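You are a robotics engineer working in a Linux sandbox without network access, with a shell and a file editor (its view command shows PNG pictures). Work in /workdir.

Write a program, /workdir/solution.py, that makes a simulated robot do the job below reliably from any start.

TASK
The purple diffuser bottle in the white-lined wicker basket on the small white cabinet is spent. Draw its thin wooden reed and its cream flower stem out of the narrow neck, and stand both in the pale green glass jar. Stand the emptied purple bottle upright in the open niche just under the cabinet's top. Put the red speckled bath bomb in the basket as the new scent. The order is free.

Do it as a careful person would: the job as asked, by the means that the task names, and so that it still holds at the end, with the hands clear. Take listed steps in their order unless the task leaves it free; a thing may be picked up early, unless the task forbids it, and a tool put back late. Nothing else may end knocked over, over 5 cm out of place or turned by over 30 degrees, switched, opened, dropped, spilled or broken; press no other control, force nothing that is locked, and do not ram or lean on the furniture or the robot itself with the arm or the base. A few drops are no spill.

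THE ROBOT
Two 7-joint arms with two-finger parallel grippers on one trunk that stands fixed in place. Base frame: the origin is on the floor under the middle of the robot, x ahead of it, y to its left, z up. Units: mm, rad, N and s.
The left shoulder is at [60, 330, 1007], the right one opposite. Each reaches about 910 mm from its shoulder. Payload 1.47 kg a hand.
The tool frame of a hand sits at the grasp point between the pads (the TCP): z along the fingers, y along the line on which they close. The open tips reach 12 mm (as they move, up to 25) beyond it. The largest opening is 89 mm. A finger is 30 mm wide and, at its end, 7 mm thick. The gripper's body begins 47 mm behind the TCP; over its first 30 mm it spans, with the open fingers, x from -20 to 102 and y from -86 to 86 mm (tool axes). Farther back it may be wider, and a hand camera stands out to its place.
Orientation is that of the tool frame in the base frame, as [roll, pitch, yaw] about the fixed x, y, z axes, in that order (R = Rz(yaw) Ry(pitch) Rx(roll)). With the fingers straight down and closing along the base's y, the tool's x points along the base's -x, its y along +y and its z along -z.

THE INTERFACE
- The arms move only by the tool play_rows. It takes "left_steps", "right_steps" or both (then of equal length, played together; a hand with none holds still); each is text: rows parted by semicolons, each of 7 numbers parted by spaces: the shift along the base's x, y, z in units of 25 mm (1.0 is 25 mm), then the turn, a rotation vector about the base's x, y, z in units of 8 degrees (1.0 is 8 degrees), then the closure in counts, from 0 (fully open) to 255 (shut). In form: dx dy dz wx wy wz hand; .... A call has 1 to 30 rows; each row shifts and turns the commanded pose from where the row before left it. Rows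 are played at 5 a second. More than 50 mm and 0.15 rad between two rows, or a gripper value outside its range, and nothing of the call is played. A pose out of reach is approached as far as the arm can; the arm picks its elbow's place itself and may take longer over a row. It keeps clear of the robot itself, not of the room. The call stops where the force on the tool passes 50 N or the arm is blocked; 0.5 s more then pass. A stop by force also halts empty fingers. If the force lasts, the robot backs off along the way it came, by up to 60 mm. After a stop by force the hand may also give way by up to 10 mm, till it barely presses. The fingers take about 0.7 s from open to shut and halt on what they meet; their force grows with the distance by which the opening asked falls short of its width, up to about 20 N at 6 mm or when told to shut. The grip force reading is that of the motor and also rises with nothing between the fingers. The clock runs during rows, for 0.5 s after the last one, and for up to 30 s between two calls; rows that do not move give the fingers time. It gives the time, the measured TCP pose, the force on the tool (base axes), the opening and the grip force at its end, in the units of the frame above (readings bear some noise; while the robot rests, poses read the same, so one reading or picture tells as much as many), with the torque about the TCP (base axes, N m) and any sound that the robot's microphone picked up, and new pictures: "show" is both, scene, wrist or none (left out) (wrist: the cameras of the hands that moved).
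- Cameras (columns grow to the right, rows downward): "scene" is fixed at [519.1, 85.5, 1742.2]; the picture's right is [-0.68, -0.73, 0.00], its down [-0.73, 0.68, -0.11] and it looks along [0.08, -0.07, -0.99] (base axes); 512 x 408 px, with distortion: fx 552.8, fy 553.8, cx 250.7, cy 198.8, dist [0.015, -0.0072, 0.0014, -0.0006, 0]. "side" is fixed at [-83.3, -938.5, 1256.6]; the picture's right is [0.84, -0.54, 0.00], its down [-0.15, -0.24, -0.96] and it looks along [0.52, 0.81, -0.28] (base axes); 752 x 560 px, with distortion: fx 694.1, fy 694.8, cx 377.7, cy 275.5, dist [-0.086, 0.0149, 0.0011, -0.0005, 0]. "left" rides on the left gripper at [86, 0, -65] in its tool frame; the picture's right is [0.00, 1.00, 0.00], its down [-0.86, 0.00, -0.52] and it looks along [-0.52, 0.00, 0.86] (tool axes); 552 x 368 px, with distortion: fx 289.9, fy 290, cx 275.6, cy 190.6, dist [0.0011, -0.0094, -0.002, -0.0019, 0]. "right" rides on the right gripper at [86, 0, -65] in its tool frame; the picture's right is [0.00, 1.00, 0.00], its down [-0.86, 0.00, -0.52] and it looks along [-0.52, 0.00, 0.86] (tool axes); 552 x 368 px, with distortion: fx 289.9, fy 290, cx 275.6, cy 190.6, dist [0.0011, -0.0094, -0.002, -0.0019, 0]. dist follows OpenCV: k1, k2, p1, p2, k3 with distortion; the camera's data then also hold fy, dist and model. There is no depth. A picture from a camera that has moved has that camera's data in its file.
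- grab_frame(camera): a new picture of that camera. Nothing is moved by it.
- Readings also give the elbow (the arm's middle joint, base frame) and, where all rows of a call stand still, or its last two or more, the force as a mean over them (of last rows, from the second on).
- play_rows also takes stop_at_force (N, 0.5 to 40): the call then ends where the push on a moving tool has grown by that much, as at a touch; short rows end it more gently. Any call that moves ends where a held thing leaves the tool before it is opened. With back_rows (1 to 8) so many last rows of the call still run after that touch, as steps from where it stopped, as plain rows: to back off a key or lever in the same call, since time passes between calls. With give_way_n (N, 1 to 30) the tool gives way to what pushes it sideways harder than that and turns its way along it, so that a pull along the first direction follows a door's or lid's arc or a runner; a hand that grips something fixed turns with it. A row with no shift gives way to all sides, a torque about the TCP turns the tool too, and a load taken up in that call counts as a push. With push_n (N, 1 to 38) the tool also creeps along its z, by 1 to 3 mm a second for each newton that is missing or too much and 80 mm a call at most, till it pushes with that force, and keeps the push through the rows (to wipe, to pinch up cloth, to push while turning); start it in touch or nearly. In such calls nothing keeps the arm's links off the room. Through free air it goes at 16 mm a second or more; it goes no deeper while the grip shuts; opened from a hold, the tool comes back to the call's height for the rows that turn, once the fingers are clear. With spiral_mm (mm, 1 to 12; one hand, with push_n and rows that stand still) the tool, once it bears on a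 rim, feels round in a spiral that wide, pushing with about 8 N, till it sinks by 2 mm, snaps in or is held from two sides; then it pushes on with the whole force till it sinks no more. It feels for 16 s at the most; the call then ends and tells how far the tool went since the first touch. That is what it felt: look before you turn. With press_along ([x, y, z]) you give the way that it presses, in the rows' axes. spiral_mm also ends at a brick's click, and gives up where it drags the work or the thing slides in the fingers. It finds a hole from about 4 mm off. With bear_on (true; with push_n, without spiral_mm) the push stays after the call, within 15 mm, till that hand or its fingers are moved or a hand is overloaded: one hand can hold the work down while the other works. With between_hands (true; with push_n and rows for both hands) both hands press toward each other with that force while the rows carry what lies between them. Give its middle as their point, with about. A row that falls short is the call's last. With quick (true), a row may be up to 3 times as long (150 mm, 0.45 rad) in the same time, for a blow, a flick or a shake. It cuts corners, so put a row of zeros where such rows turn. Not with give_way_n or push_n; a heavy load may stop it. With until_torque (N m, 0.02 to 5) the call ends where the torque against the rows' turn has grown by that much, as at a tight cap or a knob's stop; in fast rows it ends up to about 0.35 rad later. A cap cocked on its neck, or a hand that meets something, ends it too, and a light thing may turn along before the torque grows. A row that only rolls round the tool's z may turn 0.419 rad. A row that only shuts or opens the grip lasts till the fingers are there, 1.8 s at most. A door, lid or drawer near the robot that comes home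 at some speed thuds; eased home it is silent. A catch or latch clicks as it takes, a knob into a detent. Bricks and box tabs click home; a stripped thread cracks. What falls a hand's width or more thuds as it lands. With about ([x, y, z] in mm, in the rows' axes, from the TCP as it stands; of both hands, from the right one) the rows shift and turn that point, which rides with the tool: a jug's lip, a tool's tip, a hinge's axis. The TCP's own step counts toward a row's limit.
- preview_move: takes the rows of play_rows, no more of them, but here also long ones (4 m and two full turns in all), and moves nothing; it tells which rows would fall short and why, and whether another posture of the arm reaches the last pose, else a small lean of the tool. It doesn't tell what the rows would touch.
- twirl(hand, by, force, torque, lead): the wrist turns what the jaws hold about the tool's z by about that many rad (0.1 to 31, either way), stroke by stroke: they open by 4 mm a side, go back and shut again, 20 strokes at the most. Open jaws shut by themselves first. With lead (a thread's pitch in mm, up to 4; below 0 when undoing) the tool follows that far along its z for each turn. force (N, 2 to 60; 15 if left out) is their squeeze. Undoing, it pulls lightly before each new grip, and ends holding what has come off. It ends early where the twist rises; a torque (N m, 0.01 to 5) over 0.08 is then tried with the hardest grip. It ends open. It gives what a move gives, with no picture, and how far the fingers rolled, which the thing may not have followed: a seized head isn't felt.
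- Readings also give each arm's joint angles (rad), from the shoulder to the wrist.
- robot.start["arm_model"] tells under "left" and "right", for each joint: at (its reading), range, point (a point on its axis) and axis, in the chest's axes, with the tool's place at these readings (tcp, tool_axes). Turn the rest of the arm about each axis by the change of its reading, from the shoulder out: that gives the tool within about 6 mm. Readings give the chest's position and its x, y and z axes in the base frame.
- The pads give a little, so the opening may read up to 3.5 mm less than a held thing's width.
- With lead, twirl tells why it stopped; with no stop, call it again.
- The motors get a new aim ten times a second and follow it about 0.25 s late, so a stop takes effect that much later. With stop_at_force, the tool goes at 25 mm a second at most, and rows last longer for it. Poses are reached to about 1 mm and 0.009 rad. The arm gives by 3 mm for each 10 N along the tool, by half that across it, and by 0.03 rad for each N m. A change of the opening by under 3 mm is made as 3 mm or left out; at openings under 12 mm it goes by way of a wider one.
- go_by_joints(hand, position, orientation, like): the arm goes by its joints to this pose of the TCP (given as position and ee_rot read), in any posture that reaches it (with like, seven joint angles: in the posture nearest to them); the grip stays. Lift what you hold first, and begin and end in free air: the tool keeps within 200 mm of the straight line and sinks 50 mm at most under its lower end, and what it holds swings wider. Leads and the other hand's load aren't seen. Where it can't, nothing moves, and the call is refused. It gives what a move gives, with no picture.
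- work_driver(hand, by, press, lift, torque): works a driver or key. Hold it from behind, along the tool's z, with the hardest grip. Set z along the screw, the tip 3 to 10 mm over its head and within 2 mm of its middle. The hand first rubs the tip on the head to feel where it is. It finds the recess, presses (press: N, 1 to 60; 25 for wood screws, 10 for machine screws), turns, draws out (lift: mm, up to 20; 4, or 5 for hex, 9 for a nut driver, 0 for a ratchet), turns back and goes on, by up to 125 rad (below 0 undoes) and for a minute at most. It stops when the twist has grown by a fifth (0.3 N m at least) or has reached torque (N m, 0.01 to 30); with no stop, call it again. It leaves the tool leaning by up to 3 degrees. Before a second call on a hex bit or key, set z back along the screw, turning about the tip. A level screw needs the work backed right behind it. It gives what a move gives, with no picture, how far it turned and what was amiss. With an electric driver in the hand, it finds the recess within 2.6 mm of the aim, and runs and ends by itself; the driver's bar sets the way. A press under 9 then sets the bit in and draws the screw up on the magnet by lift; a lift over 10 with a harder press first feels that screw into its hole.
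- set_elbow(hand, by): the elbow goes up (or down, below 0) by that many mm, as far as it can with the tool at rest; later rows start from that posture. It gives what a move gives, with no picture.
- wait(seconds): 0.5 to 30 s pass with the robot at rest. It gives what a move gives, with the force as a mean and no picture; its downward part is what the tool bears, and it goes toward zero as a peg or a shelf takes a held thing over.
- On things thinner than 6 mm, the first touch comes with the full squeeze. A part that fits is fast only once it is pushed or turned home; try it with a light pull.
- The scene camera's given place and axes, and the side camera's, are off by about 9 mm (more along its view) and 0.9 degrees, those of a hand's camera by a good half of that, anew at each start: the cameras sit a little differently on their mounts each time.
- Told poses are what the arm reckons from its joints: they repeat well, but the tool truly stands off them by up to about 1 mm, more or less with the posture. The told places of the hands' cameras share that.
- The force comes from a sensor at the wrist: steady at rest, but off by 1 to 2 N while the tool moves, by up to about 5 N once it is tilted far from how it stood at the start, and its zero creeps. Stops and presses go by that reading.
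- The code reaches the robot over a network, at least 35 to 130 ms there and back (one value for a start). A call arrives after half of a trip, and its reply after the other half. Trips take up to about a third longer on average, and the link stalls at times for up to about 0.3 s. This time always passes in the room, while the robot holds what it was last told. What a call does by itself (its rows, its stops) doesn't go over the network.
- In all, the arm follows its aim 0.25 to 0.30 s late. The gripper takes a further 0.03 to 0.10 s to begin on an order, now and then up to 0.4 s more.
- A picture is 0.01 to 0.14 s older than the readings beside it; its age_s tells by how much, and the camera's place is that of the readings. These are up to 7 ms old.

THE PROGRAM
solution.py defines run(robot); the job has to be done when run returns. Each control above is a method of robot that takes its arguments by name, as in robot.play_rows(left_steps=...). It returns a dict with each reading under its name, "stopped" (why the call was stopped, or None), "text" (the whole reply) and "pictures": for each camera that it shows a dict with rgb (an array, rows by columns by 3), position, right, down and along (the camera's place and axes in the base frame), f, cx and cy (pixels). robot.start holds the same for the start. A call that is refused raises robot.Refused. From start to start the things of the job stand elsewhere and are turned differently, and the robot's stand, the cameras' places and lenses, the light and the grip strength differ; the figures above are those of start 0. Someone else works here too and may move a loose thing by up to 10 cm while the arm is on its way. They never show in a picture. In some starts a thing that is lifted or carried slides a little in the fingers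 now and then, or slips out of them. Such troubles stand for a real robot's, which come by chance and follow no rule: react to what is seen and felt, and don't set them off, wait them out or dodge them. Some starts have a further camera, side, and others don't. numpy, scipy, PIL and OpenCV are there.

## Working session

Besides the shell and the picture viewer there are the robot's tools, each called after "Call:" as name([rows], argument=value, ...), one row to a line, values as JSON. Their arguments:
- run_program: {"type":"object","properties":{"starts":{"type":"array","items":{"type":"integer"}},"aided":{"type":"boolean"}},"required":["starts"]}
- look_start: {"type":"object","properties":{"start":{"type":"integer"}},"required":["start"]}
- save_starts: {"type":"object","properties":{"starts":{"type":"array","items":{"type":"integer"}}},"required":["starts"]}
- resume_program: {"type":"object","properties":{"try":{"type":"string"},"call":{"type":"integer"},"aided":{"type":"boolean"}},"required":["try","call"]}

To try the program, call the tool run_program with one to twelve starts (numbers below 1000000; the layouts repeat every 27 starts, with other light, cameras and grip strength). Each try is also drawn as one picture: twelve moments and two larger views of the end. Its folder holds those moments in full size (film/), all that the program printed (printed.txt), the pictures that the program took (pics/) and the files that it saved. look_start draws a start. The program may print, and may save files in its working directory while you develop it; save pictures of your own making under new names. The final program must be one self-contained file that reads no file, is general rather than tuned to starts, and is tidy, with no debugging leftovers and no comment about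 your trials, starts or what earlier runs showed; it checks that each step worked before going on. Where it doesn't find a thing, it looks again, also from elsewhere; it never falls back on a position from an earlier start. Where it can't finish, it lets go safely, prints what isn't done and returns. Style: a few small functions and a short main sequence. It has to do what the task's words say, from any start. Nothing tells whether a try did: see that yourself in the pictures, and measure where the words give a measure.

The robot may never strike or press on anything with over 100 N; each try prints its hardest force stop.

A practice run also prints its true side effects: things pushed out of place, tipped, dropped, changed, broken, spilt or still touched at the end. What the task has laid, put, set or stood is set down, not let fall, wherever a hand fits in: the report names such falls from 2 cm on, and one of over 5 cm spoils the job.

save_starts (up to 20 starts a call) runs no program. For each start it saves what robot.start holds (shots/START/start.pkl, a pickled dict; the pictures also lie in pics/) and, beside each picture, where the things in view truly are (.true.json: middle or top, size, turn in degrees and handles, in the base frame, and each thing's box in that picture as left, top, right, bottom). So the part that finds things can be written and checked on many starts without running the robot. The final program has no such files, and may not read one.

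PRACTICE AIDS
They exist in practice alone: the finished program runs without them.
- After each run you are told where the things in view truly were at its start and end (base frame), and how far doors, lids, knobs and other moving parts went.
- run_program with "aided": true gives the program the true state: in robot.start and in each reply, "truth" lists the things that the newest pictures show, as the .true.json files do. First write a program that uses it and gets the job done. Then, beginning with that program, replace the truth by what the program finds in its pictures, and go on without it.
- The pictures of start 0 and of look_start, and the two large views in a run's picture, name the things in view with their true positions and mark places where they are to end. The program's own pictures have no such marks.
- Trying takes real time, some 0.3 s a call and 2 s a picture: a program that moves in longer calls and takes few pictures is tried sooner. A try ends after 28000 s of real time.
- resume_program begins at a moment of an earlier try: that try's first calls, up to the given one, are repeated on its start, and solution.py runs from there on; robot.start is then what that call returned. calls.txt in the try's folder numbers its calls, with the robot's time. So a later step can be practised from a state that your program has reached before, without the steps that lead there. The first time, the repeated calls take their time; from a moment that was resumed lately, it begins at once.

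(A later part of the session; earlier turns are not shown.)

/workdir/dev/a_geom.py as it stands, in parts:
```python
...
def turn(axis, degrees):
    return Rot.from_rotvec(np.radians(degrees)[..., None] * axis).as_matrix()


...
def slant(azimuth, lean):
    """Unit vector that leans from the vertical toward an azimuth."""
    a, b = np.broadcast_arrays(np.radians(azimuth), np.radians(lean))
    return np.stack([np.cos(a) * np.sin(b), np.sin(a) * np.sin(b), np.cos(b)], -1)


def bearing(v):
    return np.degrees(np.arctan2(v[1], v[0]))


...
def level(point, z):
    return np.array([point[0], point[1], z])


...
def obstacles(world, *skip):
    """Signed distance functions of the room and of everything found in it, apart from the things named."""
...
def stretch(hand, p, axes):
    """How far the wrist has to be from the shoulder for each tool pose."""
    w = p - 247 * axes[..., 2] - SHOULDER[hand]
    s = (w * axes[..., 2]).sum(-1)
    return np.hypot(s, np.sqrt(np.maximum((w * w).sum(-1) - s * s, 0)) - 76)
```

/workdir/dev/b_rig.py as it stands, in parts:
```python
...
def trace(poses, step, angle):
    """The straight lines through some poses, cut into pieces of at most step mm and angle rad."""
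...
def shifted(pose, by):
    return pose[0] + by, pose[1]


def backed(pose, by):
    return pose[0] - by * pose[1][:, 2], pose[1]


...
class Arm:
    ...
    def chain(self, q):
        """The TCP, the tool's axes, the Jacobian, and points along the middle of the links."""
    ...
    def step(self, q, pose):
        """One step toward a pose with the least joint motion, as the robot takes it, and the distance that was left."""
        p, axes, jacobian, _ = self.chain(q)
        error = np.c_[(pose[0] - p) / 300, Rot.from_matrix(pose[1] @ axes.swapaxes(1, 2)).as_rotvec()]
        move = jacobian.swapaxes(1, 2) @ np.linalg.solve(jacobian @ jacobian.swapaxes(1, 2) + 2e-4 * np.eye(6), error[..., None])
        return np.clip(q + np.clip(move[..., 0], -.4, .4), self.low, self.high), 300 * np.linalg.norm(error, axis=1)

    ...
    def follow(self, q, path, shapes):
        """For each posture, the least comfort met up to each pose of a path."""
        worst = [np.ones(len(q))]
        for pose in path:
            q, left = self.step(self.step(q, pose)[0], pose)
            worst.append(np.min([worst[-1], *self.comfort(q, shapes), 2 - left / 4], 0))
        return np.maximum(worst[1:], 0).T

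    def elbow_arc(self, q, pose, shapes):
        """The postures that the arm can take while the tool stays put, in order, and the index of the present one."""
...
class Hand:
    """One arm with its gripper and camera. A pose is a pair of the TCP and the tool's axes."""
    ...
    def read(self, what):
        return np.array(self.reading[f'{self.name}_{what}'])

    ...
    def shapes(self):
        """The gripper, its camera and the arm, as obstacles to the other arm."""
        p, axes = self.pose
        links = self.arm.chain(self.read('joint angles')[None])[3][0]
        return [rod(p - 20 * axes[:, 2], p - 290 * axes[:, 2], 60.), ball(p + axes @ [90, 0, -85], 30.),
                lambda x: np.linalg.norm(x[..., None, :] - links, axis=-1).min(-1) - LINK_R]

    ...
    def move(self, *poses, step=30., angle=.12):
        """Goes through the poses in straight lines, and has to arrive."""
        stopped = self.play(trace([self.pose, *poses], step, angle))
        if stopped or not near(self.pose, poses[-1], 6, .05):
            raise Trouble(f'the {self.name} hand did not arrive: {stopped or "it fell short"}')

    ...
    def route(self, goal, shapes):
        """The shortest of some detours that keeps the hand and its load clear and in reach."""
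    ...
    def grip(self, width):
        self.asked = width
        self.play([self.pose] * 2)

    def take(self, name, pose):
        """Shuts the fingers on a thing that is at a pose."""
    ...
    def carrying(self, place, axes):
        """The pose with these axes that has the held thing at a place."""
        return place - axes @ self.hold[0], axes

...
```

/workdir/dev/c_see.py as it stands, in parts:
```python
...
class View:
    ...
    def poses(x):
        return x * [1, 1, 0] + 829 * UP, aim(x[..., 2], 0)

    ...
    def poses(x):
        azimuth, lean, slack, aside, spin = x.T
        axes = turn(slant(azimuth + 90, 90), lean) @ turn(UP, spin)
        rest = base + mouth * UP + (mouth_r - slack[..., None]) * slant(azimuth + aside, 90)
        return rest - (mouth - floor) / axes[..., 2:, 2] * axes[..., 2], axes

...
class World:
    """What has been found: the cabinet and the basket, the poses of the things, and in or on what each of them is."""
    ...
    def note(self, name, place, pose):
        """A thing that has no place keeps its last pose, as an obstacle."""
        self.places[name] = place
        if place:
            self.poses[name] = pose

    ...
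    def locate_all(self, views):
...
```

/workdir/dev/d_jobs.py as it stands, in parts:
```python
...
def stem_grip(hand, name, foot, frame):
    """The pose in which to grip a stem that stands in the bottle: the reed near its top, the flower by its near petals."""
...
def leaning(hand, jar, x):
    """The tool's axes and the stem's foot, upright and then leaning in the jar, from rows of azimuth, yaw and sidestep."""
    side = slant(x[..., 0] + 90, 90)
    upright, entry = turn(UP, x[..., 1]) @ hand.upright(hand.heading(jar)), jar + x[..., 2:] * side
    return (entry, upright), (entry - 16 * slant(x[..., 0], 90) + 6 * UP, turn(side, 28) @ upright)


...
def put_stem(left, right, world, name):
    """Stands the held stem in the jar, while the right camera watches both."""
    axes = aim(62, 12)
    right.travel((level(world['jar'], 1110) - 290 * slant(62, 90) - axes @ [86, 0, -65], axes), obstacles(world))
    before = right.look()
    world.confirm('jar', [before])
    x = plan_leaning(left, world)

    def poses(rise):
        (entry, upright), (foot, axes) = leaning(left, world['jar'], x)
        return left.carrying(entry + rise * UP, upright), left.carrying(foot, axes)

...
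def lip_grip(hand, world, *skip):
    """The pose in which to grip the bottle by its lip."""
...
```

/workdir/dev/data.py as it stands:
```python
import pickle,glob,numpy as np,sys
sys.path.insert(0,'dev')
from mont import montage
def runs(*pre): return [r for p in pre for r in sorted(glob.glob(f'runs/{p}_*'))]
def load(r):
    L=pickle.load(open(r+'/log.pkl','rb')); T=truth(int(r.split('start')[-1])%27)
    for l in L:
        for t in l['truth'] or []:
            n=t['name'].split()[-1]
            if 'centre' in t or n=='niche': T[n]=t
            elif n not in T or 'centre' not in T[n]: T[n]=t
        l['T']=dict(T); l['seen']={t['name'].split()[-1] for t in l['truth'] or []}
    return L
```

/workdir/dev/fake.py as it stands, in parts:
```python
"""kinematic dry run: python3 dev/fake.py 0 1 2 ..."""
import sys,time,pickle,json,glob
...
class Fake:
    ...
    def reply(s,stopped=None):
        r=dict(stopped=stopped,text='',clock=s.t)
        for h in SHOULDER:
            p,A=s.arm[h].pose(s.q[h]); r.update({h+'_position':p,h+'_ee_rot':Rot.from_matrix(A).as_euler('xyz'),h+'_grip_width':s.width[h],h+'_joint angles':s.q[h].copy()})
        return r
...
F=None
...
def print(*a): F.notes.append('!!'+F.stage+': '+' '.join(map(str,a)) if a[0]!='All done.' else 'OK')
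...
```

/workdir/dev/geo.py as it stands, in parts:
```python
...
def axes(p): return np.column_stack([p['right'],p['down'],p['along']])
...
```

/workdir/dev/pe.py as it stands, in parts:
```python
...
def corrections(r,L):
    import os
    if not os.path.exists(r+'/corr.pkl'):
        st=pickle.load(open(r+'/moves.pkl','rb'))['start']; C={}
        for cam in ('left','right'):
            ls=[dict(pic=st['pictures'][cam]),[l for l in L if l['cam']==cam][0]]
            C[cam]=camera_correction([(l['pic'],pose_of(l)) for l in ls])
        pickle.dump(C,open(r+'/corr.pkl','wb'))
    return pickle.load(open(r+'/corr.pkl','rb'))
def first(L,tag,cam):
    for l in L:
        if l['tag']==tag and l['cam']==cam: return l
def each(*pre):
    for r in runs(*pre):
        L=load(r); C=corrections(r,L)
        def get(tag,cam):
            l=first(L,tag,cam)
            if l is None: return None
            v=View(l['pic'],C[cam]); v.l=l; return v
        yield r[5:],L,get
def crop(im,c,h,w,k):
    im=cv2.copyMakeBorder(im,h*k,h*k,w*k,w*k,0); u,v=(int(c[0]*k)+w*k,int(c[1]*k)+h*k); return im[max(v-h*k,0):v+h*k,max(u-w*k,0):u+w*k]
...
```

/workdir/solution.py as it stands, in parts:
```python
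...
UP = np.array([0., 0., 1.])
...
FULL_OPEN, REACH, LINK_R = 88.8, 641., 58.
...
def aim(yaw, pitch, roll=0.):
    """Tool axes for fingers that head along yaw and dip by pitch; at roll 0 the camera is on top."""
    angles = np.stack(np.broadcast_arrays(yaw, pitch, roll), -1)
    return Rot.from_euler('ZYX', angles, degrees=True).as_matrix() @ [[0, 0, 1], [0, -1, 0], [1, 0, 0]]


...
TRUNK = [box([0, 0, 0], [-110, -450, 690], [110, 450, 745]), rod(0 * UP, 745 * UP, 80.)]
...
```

```bash
cd /workdir; python3 - <<'E'
s=open('dev/fake.py').read()
s=s.replace("LIM={","""import os
if os.environ.get('DIAG'):
    _travel=Hand.travel
    def travel(self,goal,shapes,then=(),step=30.):
        try: _travel(self,goal,shapes,then,step)
        except Trouble as e:
            sh=shapes+self.other.shapes()+TRUNK; P=builtins.print
            P('FAIL',F.stage,self.name,'at',self.pose[0],'q',self.read('joint angles'),'goal',goal[0],'yaw %.0f pitch %.0f'%(bearing(goal[1][:,2]),-np.degrees(np.arcsin(goal[1][2,2]))),'other',self.other.pose[0])
            path=trace(self.route(goal,shapes+self.other.shapes()[:2]),step,.12); n=len(path); path+=trace([goal,*then],25,.1)[1:]
            arc,at=self.arm.elbow_arc(self.read('joint angles'),self.pose,sh); o=self.arm.follow(arc,path,sh); P('  n',n,len(path),'good',(o>.25).sum(1),'at',at)
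            for b in {0,int(np.argmax((o>.25).sum(1))),len(arc)-1}:
                q=arc[b][None]
                for i,pose in enumerate(path):
                    q,left=self.arm.step(self.arm.step(q,pose)[0],pose); _,_,J,links=self.arm.chain(q)
                    if o[b,i]<=.25:
                        P('  ',b,i,pose[0],'q',q[0],'lim',np.minimum(q-self.arm.low,self.arm.high-q).min().round(2),np.minimum(q-self.arm.low,self.arm.high-q).argmin(),'gap',np.round([gap(links,x)[0]-LINK_R for x in (shapes,self.other.shapes(),TRUNK)]),'sv %.3f'%np.linalg.svd(J,compute_uv=False)[0,-1],'left',left,'stretch',stretch(self.name,*pose).round()); break
            if os.environ['DIAG']=='1': sys.exit()
            raise
    Hand.travel=travel
LIM={""")
open('dev/fake.py','w').write(s)
E
export OMP_NUM_THREADS=1 OPENBLAS_NUM_THREADS=1; for k in 0 15 23; do DIAG=1 python3 dev/fake.py $k; done; python3 -c "
import pickle,numpy as np
s=pickle.load(open('shots/0/start.pkl','rb')); print(np.round(s['arm_model']['left']['range'],2).tolist())"
```

```text
FAIL put_flower right at [ 519.  -229.5 1043.5] q [-1.2  1.8  2.2  2.4  1.6 -1.  -2.9] goal [ 539.3 -244.7 1012.4] yaw 62 pitch 12 other [ 691.3   90.9 1088. ]
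  n 3 3 good [1 1 1 1 1] at 1
   0 1 [ 529.2 -237.1 1027.9] q [-1.1  2.   2.3  2.2  1.7 -1.1 -3.1] lim 0.0 6 gap [ 97. 420. 127.] sv 0.312 left [28.2] stretch 290.0
   4 1 [ 529.2 -237.1 1027.9] q [-1.3  1.8  2.1  2.2  1.8 -0.8 -3.1] lim 0.0 6 gap [171. 422. 171.] sv 0.266 left [58.3] stretch 290.0
FAIL put_flower right at [ 423.7 -177.5 1090.5] q [-1.6  1.   2.6  2.7  1.6 -0.7 -1.9] goal [ 412.3 -267.7 1012.4] yaw 62 pitch 12 other [ 591.3   81.9 1088. ]
  n 6 6 good [1 1 1 1 1 1 1 1 1 1 1 1 1 1 1 1 1 1 1 1 1] at 12
   0 1 [ 421.4 -195.5 1074.9] q [-2.1  0.9  2.6  2.6  2.5 -0.3 -2.9] lim 0.1 6 gap [282. 299. 262.] sv 0.273 left [15.9] stretch 175.0
   20 1 [ 421.4 -195.5 1074.9] q [-1.   1.7  2.5  2.7  1.4 -1.4 -2.2] lim 0.28 5 gap [118. 287. 183.] sv 0.352 left [9.] stretch 175.0
FAIL put_flower right at [ 586.  -261.2 1059.1] q [-1.2  1.7  2.2  2.1  1.6 -0.9 -2.9] goal [ 614.3 -313.7 1012.4] yaw 62 pitch 12 other [ 791.3  126.9 1088. ]
  n 4 4 good [1 1 1] at 2
   0 1 [ 595.4 -278.7 1043.5] q [-1.   1.9  2.3  2.   1.7 -1.1 -3.1] lim 0.0 6 gap [171. 521. 150.] sv 0.302 left [49.4] stretch 351.0
   2 1 [ 595.4 -278.7 1043.5] q [-1.1  1.8  2.2  2.   1.8 -1.  -3.1] lim 0.0 6 gap [207. 522. 169.] sv 0.281 left [59.1] stretch 351.0
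[[-3.05, 3.05], [-2.02, 2.06], [-3.05, 3.05], [-0.05, 3.16], [-3.05, 3.05], [-1.66, 3.11], [-3.05, 3.05]]
```

```bash
cd /workdir; cat > dev/kin.py <<'E'
import sys
_argv=sys.argv; sys.argv=sys.argv[:1]; exec(open('dev/fake.py').read()); sys.argv=_argv
P=builtins.print
def setup(k,ql=WRIST_UP,qr=WRIST_UP):
    global F
    F=Fake(k,k); F.target=None; F.stage='x'; F.q={'left':ql.copy(),'right':qr.copy()}; F.start.update(F.reply())
    F.check=lambda h: None
    l,r,w=Hand(F,'left'),Hand(F,'right'),World(); l.other,r.other=r,l; w.locate_all([]); return l,r,w
def comfort(h,w): return min(x[0] for x in h.arm.comfort(h.read('joint angles')[None],obstacles(w)+TRUNK))
E
cat > /tmp/k1.py <<'E'
exec(open('dev/kin.py').read())
for k in range(27):
    l,r,w=setup(k); P(k,w.cabinet[:2].astype(int),(w['jar']-level(w.cabinet,0))[:2].astype(int),(w['bomb']-level(w.cabinet,0))[:2].astype(int),(w.basket-w.cabinet)[:2].astype(int),end=' ;; ' if k%2==0 else '\n')
P()
for fam,nm in ((WRIST_UP,'up'),(WRIST_DOWN,'down')):
  for b,yaw,pitch,D,z in ((62,62,12,290,1110),(55,35,15,270,1120),(50,35,15,270,1120),(55,40,20,260,1130),(50,30,10,270,1100)):
    out=[]
    for k in (0,15,23,7,2,4,5,1,12):
        l,r,w=setup(k,WRIST_UP,fam); axes=aim(yaw,pitch)
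        try:
            r.travel((level(w['jar'],z)-D*slant(b,90)-axes@[86,0,-65],axes),obstacles(w)); out.append('%.1f/%d'%(comfort(r,w),F.calls))
        except Trouble: out.append('X')
    P(nm,b,yaw,pitch,D,z,*out,flush=True)
E
export OMP_NUM_THREADS=1 OPENBLAS_NUM_THREADS=1; python3 /tmp/k1.py
```

```text
0 [690  45] [-36 -74] [  52 -162] [-5 79] ;; 1 [690  95] [ -79 -138] [  50 -134] [ -5 107]
2 [790  45] [ -68 -132] [  16 -154] [-5 78] ;; 3 [790  45] [-70 -70] [  31 -146] [-5 80]
4 [690  -5] [-39 -49] [  54 -102] [ -5 107] ;; 5 [740  45] [ -72 -170] [  37 -140] [-5 23]
6 [740  45] [-38 -82] [  69 -162] [-5 91] ;; 7 [690  45] [ -36 -145] [  62 -136] [-5 21]
8 [740  -5] [  20 -157] [-74 -64] [ -5 120] ;; 9 [740  45] [ -52 -100] [  51 -146] [-5 71]
10 [690  95] [-72 -85] [  13 -120] [ -5 108] ;; 11 [690  -5] [ -28 -167] [  50 -164] [-5 21]
12 [740  45] [-67 -92] [ 60 -96] [-5 77] ;; 13 [740  45] [ -64 -110] [  42 -140] [ -5 115]
14 [740  -5] [ -71 -160] [ 31 -98] [-5 82] ;; 15 [590  95] [ -63 -147] [  50 -165] [-5 20]
16 [790  45] [-40 -58] [  22 -157] [-5 93] ;; 17 [740  45] [ -68 -152] [  51 -159] [-5 84]
18 [740  45] [-52 -57] [ -16 -170] [ -5 102] ;; 19 [740  45] [-74 -85] [ 11 -77] [-5 81]
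20 [740  45] [-42 -93] [ 42 -82] [-5 79] ;; 21 [740  -5] [-72 -74] [  31 -160] [ -5 119]
22 [690  95] [-76 -69] [  68 -109] [-5 86] ;; 23 [790  45] [ -61 -143] [  50 -131] [ -5 115]
24 [740  45] [ -69 -126] [  34 -132] [-5 88] ;; 25 [740  -5] [-44 -84] [  58 -164] [ -5 118]
26 [790  45] [   4 -156] [ 22 -53] [ -5 112] ;; 
up 62 62 12 290 1110 X X X X X X X X X
up 55 35 15 270 1120 1.4/3 0.6/3 1.1/1 1.2/3 1.3/1 1.4/3 1.0/2 1.3/3 1.4/3
up 50 35 15 270 1120 1.1/4 0.7/4 1.3/1 1.2/3 1.4/2 1.3/3 1.2/3 1.3/3 1.4/3
up 55 40 20 260 1130 1.4/2 0.5/2 0.6/2 0.9/1 0.8/2 0.7/3 0.5/2 0.8/3 1.1/2
up 50 30 10 270 1100 0.5/4 0.4/4 1.2/2 0.9/4 1.2/2 0.7/4 1.0/4 0.6/4 0.7/4
down 62 62 12 290 1110 2.3/9 X X 1.7/9 X 2.3/8 2.7/11 2.0/9 1.9/9
down 55 35 15 270 1120 1.3/12 X 1.2/2 1.1/2 1.3/2 X 1.0/2 0.9/4 1.3/2
down 50 35 15 270 1120 1.2/4 0.6/2 1.3/2 1.2/2 1.4/2 X 1.0/2 0.7/4 X
down 55 40 20 260 1130 1.3/2 X 1.3/1 1.3/1 1.2/1 0.7/2 1.6/1 0.7/3 1.2/2
down 50 30 10 270 1100 X X 0.8/2 X 0.8/2 X 1.4/2 0.6/5 0.5/11
```

```bash
cd /workdir; python3 - <<'E'
def sub(f,a,b):
    s=open(f).read(); assert s.count(a)==1,(f,a,s.count(a)); open(f,'w').write(s.replace(a,b))
D='dev/d_jobs.py'
sub(D,"""    axes = aim(62, 12)
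    right.travel((level(world['jar'], 1110) - 290 * slant(62, 90) - axes @ [86, 0, -65], axes), obstacles(world))""","""    right.travel((level(world['jar'], 1020) - 230 * slant(58, 90), aim(35, 15)), obstacles(world))""")
E
export OMP_NUM_THREADS=1 OPENBLAS_NUM_THREADS=1; python3 -c "
exec(open('dev/a_geom.py').read()); print(np.array([0,0,1120])-270*slant(55,90)-aim(35,15)@[86,0,-65], 230*slant(58,90))"; (DIAG=1 python3 dev/fake.py 0 > /tmp/f1 2>&1 & DIAG=1 python3 dev/fake.py 23 >/tmp/f2 2>&1; wait); cat /tmp/f1 /tmp/f2
```

```text
[-121.66807522 -197.92586838 1020.10714101] [1.21881431e+02 1.95051062e+02 1.40834382e-14]
FAIL put_flower left at [ 622.4  -15.5 1068. ] q [-0.3  0.7  1.4  1.6  1.6 -0.8 -2.1] goal [ 622.4  -15.5 1068. ] yaw -31 pitch 35 other [ 532.1 -224.  1020. ]
  n 2 11 good [6 6 6 6 6 6 6 5 5 4 5 5 6 6 6 6 6 6 6 6 6 6 6 6 6 6] at 15
   0 6 [612.  -13.  968.4] q [ 0.9  0.3 -0.4  1.8  2.9  0.  -2.8] lim 0.12 4 gap [253. 210. 296.] sv 0.136 left [15.6] stretch 398.0
   25 6 [612.  -13.  968.4] q [-0.2  1.7  2.   1.9  0.6 -1.4 -2.2] lim 0.22 5 gap [115. 186. 191.] sv 0.415 left [8.4] stretch 398.0
FAIL fetch_reed left at [765.2 189.7 990.2] q [-0.5  1.3  1.8  1.3  1.4 -0.9 -2.4] goal [765.2 189.7 990.3] yaw -28 pitch 34 other [ 548.1 -191.2 1121.4]
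  n 2 11 good [3 4 4 4 4 4 4 4 4 4 4 4 4 3 3 3 2 2 2 2 2 2 3 3 3] at 12
   0 3 [809.1 166.8 990.3] q [ 0.   1.6  2.8  0.7  0.6 -1.2 -3. ] lim 0.04 6 gap [165. 365. 207.] sv 0.077 left [5.] stretch 529.0
   1 4 [831.  155.4 990.3] q [-0.   1.7  2.6  0.7  0.7 -1.2 -2.8] lim 0.22 6 gap [150. 374. 200.] sv 0.076 left [99.3] stretch 553.0
   24 3 [809.1 166.8 990.3] q [-0.1  1.1  0.9  0.7  2.5 -0.7 -3. ] lim 0.08 6 gap [144. 367. 252.] sv 0.072 left [10.] stretch 529.0
```

```bash
cd /workdir; grep -E " l at " runs/008_start2/trace.txt | cut -c1-110 | head -40; cat dev/s5.py dev/s6.py dev/s7.py dev/s8.py | cut -c1-220; python3 -c "
import pickle,numpy as np
s=pickle.load(open('shots/0/start.pkl','rb')); m=s['arm_model']['left']
np.set_printoptions(precision=2,suppress=True); p=np.array(m['point']); print(np.linalg.norm(np.diff(np.vstack([p,m['tcp']]),axis=0),axis=1)); print(np.c_[p,m['axis']])"
```

```text
   t2 l at [ 370.  220. 1170.] err 0.1 0.2 q [ 1.3 -0.6 -0.6  1.9 -0.3  1.8 -2.4] F [0.0, -0.3, -0.1] w 88.8 g
   t8 l at [ 370.  220. 1171.] err 0.7 0.4 q [ 0.5 -0.4 -0.1  1.9 -0.1  1.7  0.4] F [0.0, 0.1, 0.1] w 88.8 g 0
   t16 l at [ 370.  220. 1171.] err 0.7 0.2 q [ 0.2 -0.4  0.1  1.9  0.1  1.7  0.3] F [0.0, 0.1, 0.0] w 88.8 g 
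   t19 l at [ 584.  120. 1085.] err 1.1 0.1 q [-0.  -0.2  0.4  2.5 -0.  -0.3  0.1] F [-0.5, -0.6, -0.2] w 88.8
   t31 l at [ 583.  120. 1084.] err 0.7 0.1 q [ 0.1 -0.2  0.3  2.5  0.1 -0.3  0. ] F [0.1, -0.4, -0.4] w 88.8 
   t33 l at [719. 105. 953.] err 0.6 0.3 q [ 0.2  0.5  0.2  2.   0.4 -0.3 -0.4] F [-0.1, -0.2, -0.5] w 44.0 g 
   t35 l at [788.  81. 954.] err 1.5 0.1 q [ 0.4  0.7 -0.   1.6  0.4 -0.1 -0.4] F [-0.1, -0.4, -0.4] w 44.0 g 
   t39 l at [ 792.   90. 1087.] err 0.5 0.3 q [ 0.5  0.5 -0.2  1.5  0.3  0.2 -0.3] F [-0.1, -0.2, -0.4] w 6.9 
   t45 l at [ 692.  -71. 1065.] err 2.6 0.2 q [ 0.7  0.4 -0.1  1.7  0.2  0.1 -0.2] F [-0.1, -0.4, -0.4] w 6.9 
   t48 l at [ 690.  -74. 1036.] err 1.6 0.2 q [ 0.7  0.5 -0.1  1.7  0.3  0.  -0.2] F [-0.1, -0.3, -0.6] w 6.9 
   t51 l at [639. -60. 913.] err 0.3 0.2 q [ 0.6  0.8  0.1  2.   0.2 -1.1 -0.2] F [0.0, -0.8, -0.7] w 6.9 g 27
   t54 l at [578. -26. 924.] err 0.5 0.5 q [ 0.6  0.7  0.1  2.2  0.2 -1.2 -0.2] F [0.1, -0.7, -0.8] w 59.6 g 0
   t58 l at [ 583.  122. 1083.] err 1.4 0.4 q [ 0.4 -0.1  0.   2.5  0.3 -0.4 -0.2] F [0.1, -0.2, -0.4] w 59.6 
   t66 l at [ 584.  121. 1083.] err 0.8 0.3 q [-0.1 -0.2  0.5  2.5 -0.1 -0.4  0.1] F [0.0, -0.5, -0.7] w 59.6 
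   t69 l at [752. 156. 999.] err 1.3 0.3 q [-0.5  0.6  0.7  1.9 -0.8 -0.2  0.6] F [0.0, -0.6, -0.6] w 43.5 g 0
   t71 l at [822. 122. 999.] err 0.9 0.1 q [-0.3  0.8  0.6  1.5 -0.7 -0.   0.5] F [-0.1, -0.6, -0.5] w 43.5 g 
   t76 l at [ 818.   86. 1140.] err 0.7 0.3 q [-0.1  0.6  0.6  1.2 -0.6  0.4  0.3] F [0.0, -0.3, -0.5] w 2.4 g
   t82 l at [ 691.  201. 1490.] err 0.8 0.3 q [-0.9  0.2  1.2  1.2 -0.2  0.4  0.1] F [0.0, -0.6, -0.6] w 2.4 g
   t93 l at [ 716.  -84. 1118.] err 0.5 0.2 q [-2.2 -0.5  2.7  1.4  0.5  0.3 -0.4] F [-0.1, -0.5, -0.6] w 2.4 
   t95 l at [ 717.  -83. 1087.] err 0.5 0.2 q [-2.2 -0.5  2.7  1.5  0.6  0.2 -0.4] F [-0.2, -0.3, -0.4] w 2.4 
   t99 l at [ 646. -124.  974.] err 0.2 0.2 q [-1.9 -0.8  2.7  1.7  0.8 -0.5 -0.7] F [0.1, -0.5, -0.7] w 2.4 g
   t102 l at [ 584. -101.  998.] err 1.1 0.2 q [-1.8 -0.6  2.6  2.   0.8 -0.6 -0.7] F [0.0, -0.3, -0.5] w 44.0
   t105 l at [ 583.  118. 1085.] err 2.6 0.3 q [-1.9  0.2  2.5  2.4  0.8 -0.4 -0.7] F [-0.1, -0.5, -0.4] w 44.
   t118 l at [573. 207. 897.] err 0.5 0.2 q [-1.5 -0.4  1.9  2.4  1.4  0.1 -1. ] F [-0.1, 0.0, -0.2] w 44.0 g 
   t120 l at [ 583.  119. 1085.] err 0.9 0.2 q [-1.1 -1.   1.3  2.3  2.   0.6 -1.3] F [0.0, -0.3, -0.5] w 44.0
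   t123 l at [740. 110. 951.] err 1.1 0.1 q [-1.8 -1.1  1.8  1.8  2.   0.7 -1.2] F [0.1, -0.2, -0.3] w 56.0 g 
   t125 l at [819.  84. 892.] err 1.0 0.2 q [-2.1 -1.3  1.9  1.4  2.1  0.6 -1. ] F [0.1, -0.2, -0.5] w 56.0 g 
   t129 l at [ 819.   85. 1002.] err 0.1 0.2 q [-2.  -1.2  1.7  1.4  1.8  0.7 -0.8] F [0.0, -0.1, -1.8] w 33.6
   t134 l at [ 496.    4. 1126.] err 0.7 0.5 q [-0.8 -0.9  1.   2.2  1.6  1.  -1.2] F [-0.2, -0.5, -1.7] w 33.
   t142 l at [ 449.   50. 1191.] err 0.5 0.1 q [-0.7 -1.   0.7  2.3  1.4  1.1 -1.1] F [-0.2, -0.5, -0.3] w 48.
   t144 l at [ 420.  240. 1100.] err 0.5 0.5 q [-0.7 -1.4  0.6  2.8  1.5  1.  -1.1] F [-0.2, -0.2, -0.3] w 48.
   t181 l at [ 583.  121. 1085.] err 0.2 0.3 q [-1.1 -1.1  1.2  2.3  2.   0.7 -1.2] F [0.0, -0.4, -0.5] w 48.0
   t184 l at [ 544.  231. 1085.] err 0.7 0.1 q [-1.  -1.   1.   2.5  1.9  0.9 -1.4] F [0.0, -0.4, -0.7] w 48.0
exec(open('dev/lay.py').read())
st=start_of(0); a=Arm(st,'left')
up=np.array([-1.4,.9,2.35,2.35,1.6,-.9,-1.9]); down=np.array([-1.8,1.1,2.25,2.55,-1.5,.65,.9])
for q in (up,down):
    p,ax=a.chain(q[None])[:2]; print(p.round(),Rot.from_matrix(ax[0]@aim(0,0).T).as_euler('ZYX',degrees=True))
Q0=np.array([start_of(s)[h+'_joint angles'] for s in range(27) for h in ('left','right')])
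cl=hand_cloud(89)[::7]
def show(vias):
    for u,v in zip(vias,vias[1:]):
        path=np.linspace(u+0*v,v+0*u,9).reshape(9,-1,7); P=np.array([a.chain(q)[0] for q in path]); 
        pts=np.concatenate([(cl@np.swapaxes(a.chain(q)[1],1,2)+a.chain(q)[0][:,None]).reshape(-1,3) for q in path])
        line=np.linspace(P[0],P[-1],9); print('  dev',np.linalg.norm(P-line,axis=-1).max().round(),'sink',(np.minimum(P[0,:,2],P[-1,:,2])-P[:,:,2].min(0)).max().round(),'cloud min',pts.min(0).round(),'max',pts.max(0).rou

print('----')
for V in ([[.2,0,0,1.5,0,1.9,-2.4],[-1.4,0,1.6,1.5,0,1.9,-2.4],[-1.6,.6,2.2,1.7,-.5,1.9,-2.4],[-1.8,.9,2.3,2.2,-.9,1.4,.5]],
          [[.2,0,0,1.5,0,1.8,-2.4],[-1.6,.1,1.8,1.5,0,1.8,-1.4],[-1.7,.8,2.3,2.,-.7,1.7,.3]],
          [[.3,-.1,-.2,1.5,0,1.8,-2.4],[-1.6,.2,1.8,1.6,-.2,1.8,-1.2],[-1.8,.8,2.2,2.1,-.8,1.5,.5]],
          [[.2,-.1,0,1.5,0,1.8,-2.4],[-1.7,.3,1.9,1.7,-.3,1.8,-.5]]):
    print(V); show([Q0,*np.array(V),down])
exec(open('dev/lay.py').read())
src=open('dev/d_aided.py').read(); exec(src[src.index('def exit_way'):src.index('def lip_grasp')].replace("    print('   plan bomb', placing, x.round(), round(s, 1))\n","    print(' ',hand.name[0], x.round().astype(int),
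class H: pass
for s in (0,1,2,3,5,8,10,13,15,16,18,21,23,25,26):
    w=world_of(s); print(s,w['basket'][:2],end='')
    for n in ('right','left'):
        h=H(); h.name=n; plan_bomb(h,w,True,['reed','flower','bottle'],8)
    print()
exec(open('dev/data.py').read())
import cv2
def maps(rgb):
    im=cv2.GaussianBlur(rgb.astype(np.float32),(0,0),.8)
    px=im[::4,::4].reshape(-1,3); px=px[px.max(1)<245]; px=px[px.mean(1)>np.percentile(px.mean(1),50)]
    ratio=px/px.mean(1,keepdims=True); cast=np.median(ratio,0)
    for _ in range(3): cast=np.median(ratio[np.linalg.norm(ratio-cast,axis=1)<.05],0)
    bal=np.minimum(im/cast,255/cast.max())
    r,g,b=np.moveaxis(bal/(bal.mean(2,keepdims=True)+25),2,0)
    return cast,r,g,b
ims=[]
for r_,cam,tag in (('runs/007_start23','right','flower survey'),('runs/007_start15','right','flower survey'),('runs/008_start1','right','flower survey'),('runs/008_start2','left','flower survey')):
    l=[l for l in load(r_) if l['tag']==tag and l['cam']==cam][0]; cast,r,g,b=maps(l['pic']['rgb']); print(cast)
    sl=np.s_[10:330,120:440]
    ims.append(l['pic']['rgb'][sl][:,:,::-1])
    for m,sc in ((r-np.maximum(g,b*.9),.3),(np.minimum(b-g,3*(r-g)+.05),.25),(np.minimum(g-r+.02,g-b),.1),((g+b)/2-r,.15),(np.minimum(r,g)-b,.15)):
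        ims.append(cv2.cvtColor(np.clip(m[sl]/sc*255,0,255).astype(np.uint8),cv2.COLOR_GRAY2BGR))
montage(ims,6,'v/m.jpg',(320,320))
exec(open('dev/pe.py').read())
R=[]
for s in range(27):
    st=start_of(s); row=[]
    for h in ('left','right'):
        pose=(np.array(st[h+'_position']),Rot.from_euler('xyz',st[h+'_ee_rot']).as_matrix())
        x,sc=camera_correction(h,[(st['pictures'][h],pose)]); row+=[*x,sc*10]
    R.append(row)
R=np.array(R); print(R[[0,1,2,4,5,15,23]]); print('mean',R.mean(0),'sd',R.std(0),'min',R.min(0),'max',R.max(0))
ims=[]
for r in runs('008'):
    L=load(r)
    for h in ('left','right'):
        ls=[l for l in L if l['cam']==h and l['read'][h+'_grip_width']>88.5]
        print(r,h,[np.r_[camera_correction(h,[(l['pic'],pose_of(l))])] for l in ls[:1]+ls[4:5]],[colour_cast(l['pic']['rgb'].astype(np.float32)).round(2).tolist() for l in L if l['cam']==h][::6])
        if len(ims)<2:
            l=ls[0]; x,_=camera_correction(h,[(l['pic'],pose_of(l))]); v=View(l['pic'],x); im=img(v,3); p,ax=pose_of(l); y=44.4
            E=np.array([[[15, y + 7, -1], [15, y + 7, 12]], [[15, y + 7, 12], [15, y , 12]],[[15, y, 12], [-15, y, 12]], [[-15, y, 12], [-15, y, -16]]]); E=np.vstack([E,E*[1,-1,1]])
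            draw(im,v,p+np.linspace(E[:,0],E[:,1],7)@ax.T,k=3); ims.append(im[680:1104])
cv2.imwrite('v/m.jpg',np.vstack(ims))
[  0.   292.98  52.45 351.19   0.   123.28 149.8 ]
[[ 60.   330.     0.     0.     0.    -1.  ]
 [ 60.   330.     0.     0.93   0.38   0.  ]
 [ -2.7  484.2  241.1    0.21  -0.53  -0.82]
 [ 33.7  457.4  267.7    0.69   0.68  -0.26]
 [287.4  243.2  382.1   -0.72   0.69  -0.12]
 [287.4  243.2  382.1    0.69   0.72   0.  ]
 [342.4  190.8  285.     0.    -0.     1.  ]]
```

```bash
cd /workdir; cat > /tmp/k2.py <<'E'
exec(open('dev/kin.py').read())
fam={'up':WRIST_UP,'down':WRIST_DOWN}[sys.argv[1]]
def worst(h,w,then): return h.arm.follow(h.read('joint angles')[None],trace([h.pose,*then],25,.1),obstacles(w)+TRUNK)[0,-1]
for k in (15,4,1,8,23,2):
    out=[]
    for az in [None,*range(0,360,45),'lip']:
        l,r,w=setup(k,fam,WRIST_UP); l.asked=44
        if az is None: grip=stem_grip(l,'flower',*w.poses['flower'])
        elif az=='lip': w.take('flower'); w.take('reed'); grip=lip_grip(l,w)
        else:
            w.take('flower'); w.note('reed','bottle',(w['bottle']+6*UP-19*slant(az,90),turn(slant(az+90,90),15.5))); grip=stem_grip(l,'reed',*w.poses['reed'])
        then=[grip,shifted(grip,140*UP)]
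        try:
            l.travel(shifted(grip,-90*level(grip[1][:,2],0)),obstacles(w),then=then); out.append('%.1f/%d'%(worst(l,w,then),F.calls))
        except Trouble: out.append('  X  ')
    P(sys.argv[1],k,w.cabinet[:2],*out,flush=True)
for k in (15,4,1,8,23,2):
    out=[]
    for az in range(0,360,45):
        l,r,w=setup(k,fam,WRIST_UP); l.asked=44; w.take('flower'); grip=stem_grip(l,'reed',*w.poses['reed'])
        then=[grip,shifted(grip,140*UP)]
        try:
            l.travel(shifted(grip,-90*level(grip[1][:,2],0)),obstacles(w),then=then); l.move(grip); F.target='reed'; l.take('reed',w.take('reed')); l.move(then[1]); F.calls=0
            (e,u),(f,a)=leaning(l,w['jar'],np.array([az,0.,0.])); then=[l.carrying(e+45*UP,u),l.carrying(f,a)]; then.append(backed(then[1],70))
            l.travel(l.carrying(e+130*UP,u),obstacles(w),then=then); out.append('%.1f/%d'%(worst(l,w,then),F.calls))
        except Trouble: out.append('  X  ')
    P(sys.argv[1],'lean',k,w.cabinet[:2],*out,flush=True)
E
export OMP_NUM_THREADS=1 OPENBLAS_NUM_THREADS=1; (python3 /tmp/k2.py up > /tmp/f1 2>&1 & python3 /tmp/k2.py down >/tmp/f2 2>&1; wait); cat /tmp/f1 /tmp/f2
```

```text
up 15 [590.  95.] 1.0/2 1.0/1 0.8/1 1.0/3   X   1.0/2 1.0/2 1.0/2 1.0/2 1.0/2
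up 4 [690.  -5.] 1.0/2   X     X   0.7/2 0.6/2 1.0/2 1.0/2   X     X   0.8/2
up 1 [690.  95.] 1.0/2   X   0.6/2 1.0/2 1.0/2 1.0/2 1.0/2 0.7/2 0.3/2 0.9/1
up 8 [740.  -5.] 0.8/1   X     X   0.5/2 1.0/2 1.0/2 0.8/2   X     X   0.8/2
up 23 [790.  45.] 1.0/6   X     X   1.0/5 1.0/2 1.0/2 1.0/6   X     X   1.0/5
up 2 [790.  45.] 1.0/6   X     X   1.0/5 0.9/2 1.0/2 1.0/7   X     X   1.0/5
up lean 15 [590.  95.] 0.6/3 0.7/3   X     X     X   0.9/2   X     X  
up lean 4 [690.  -5.]   X     X     X     X     X     X     X     X  
up lean 1 [690.  95.]   X   1.0/1 0.5/3   X     X   1.0/2   X     X  
up lean 8 [740.  -5.]   X     X     X     X     X     X     X     X  
up lean 23 [790.  45.]   X     X     X     X     X     X     X     X  
up lean 2 [790.  45.]   X     X     X     X     X     X     X     X  
down 15 [590.  95.] 1.0/1 0.8/2 0.9/2 1.0/4 0.3/2 0.8/1 1.0/1 1.0/2 1.0/1 0.6/2
down 4 [690.  -5.] 0.7/1 0.5/2 1.0/3   X   0.2/2 0.8/1 1.0/1 1.0/2 0.9/1 0.2/2
down 1 [690.  95.] 1.0/1 1.0/1 1.0/1 0.8/1 1.0/1 1.0/1 1.0/1 1.0/2 1.0/1 1.0/1
down 8 [740.  -5.] 1.0/1 0.9/1 0.6/2 0.4/2 0.6/2 1.0/1 1.0/1 1.0/1 1.0/1 0.8/2
down 23 [790.  45.] 1.0/1 1.0/1 1.0/1 1.0/1 1.0/1 1.0/1 1.0/1 1.0/1 1.0/1 1.0/1
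down 2 [790.  45.] 1.0/1 1.0/1 1.0/1 1.0/1 1.0/1 1.0/1 1.0/1 1.0/1 1.0/1 1.0/1
down lean 15 [590.  95.] 0.5/2 0.4/2   X     X   0.3/4 1.0/2 1.0/1 0.7/2
down lean 4 [690.  -5.] 0.8/9 1.0/8 0.9/9 0.7/5 0.7/6 1.0/1 1.0/1 0.7/5
down lean 1 [690.  95.] 1.0/2 1.0/1 0.8/1 0.3/9 0.6/2 1.0/1 1.0/1 0.9/3
down lean 8 [740.  -5.]   X   0.4/5 1.0/4   X   0.6/6 1.0/1   X     X  
down lean 23 [790.  45.]   X   1.0/1 0.9/1 0.9/5 1.0/5 1.0/1 1.0/1   X  
down lean 2 [790.  45.]   X   1.0/1 0.9/1 0.9/5 1.0/5 1.0/1 1.0/1   X  
```

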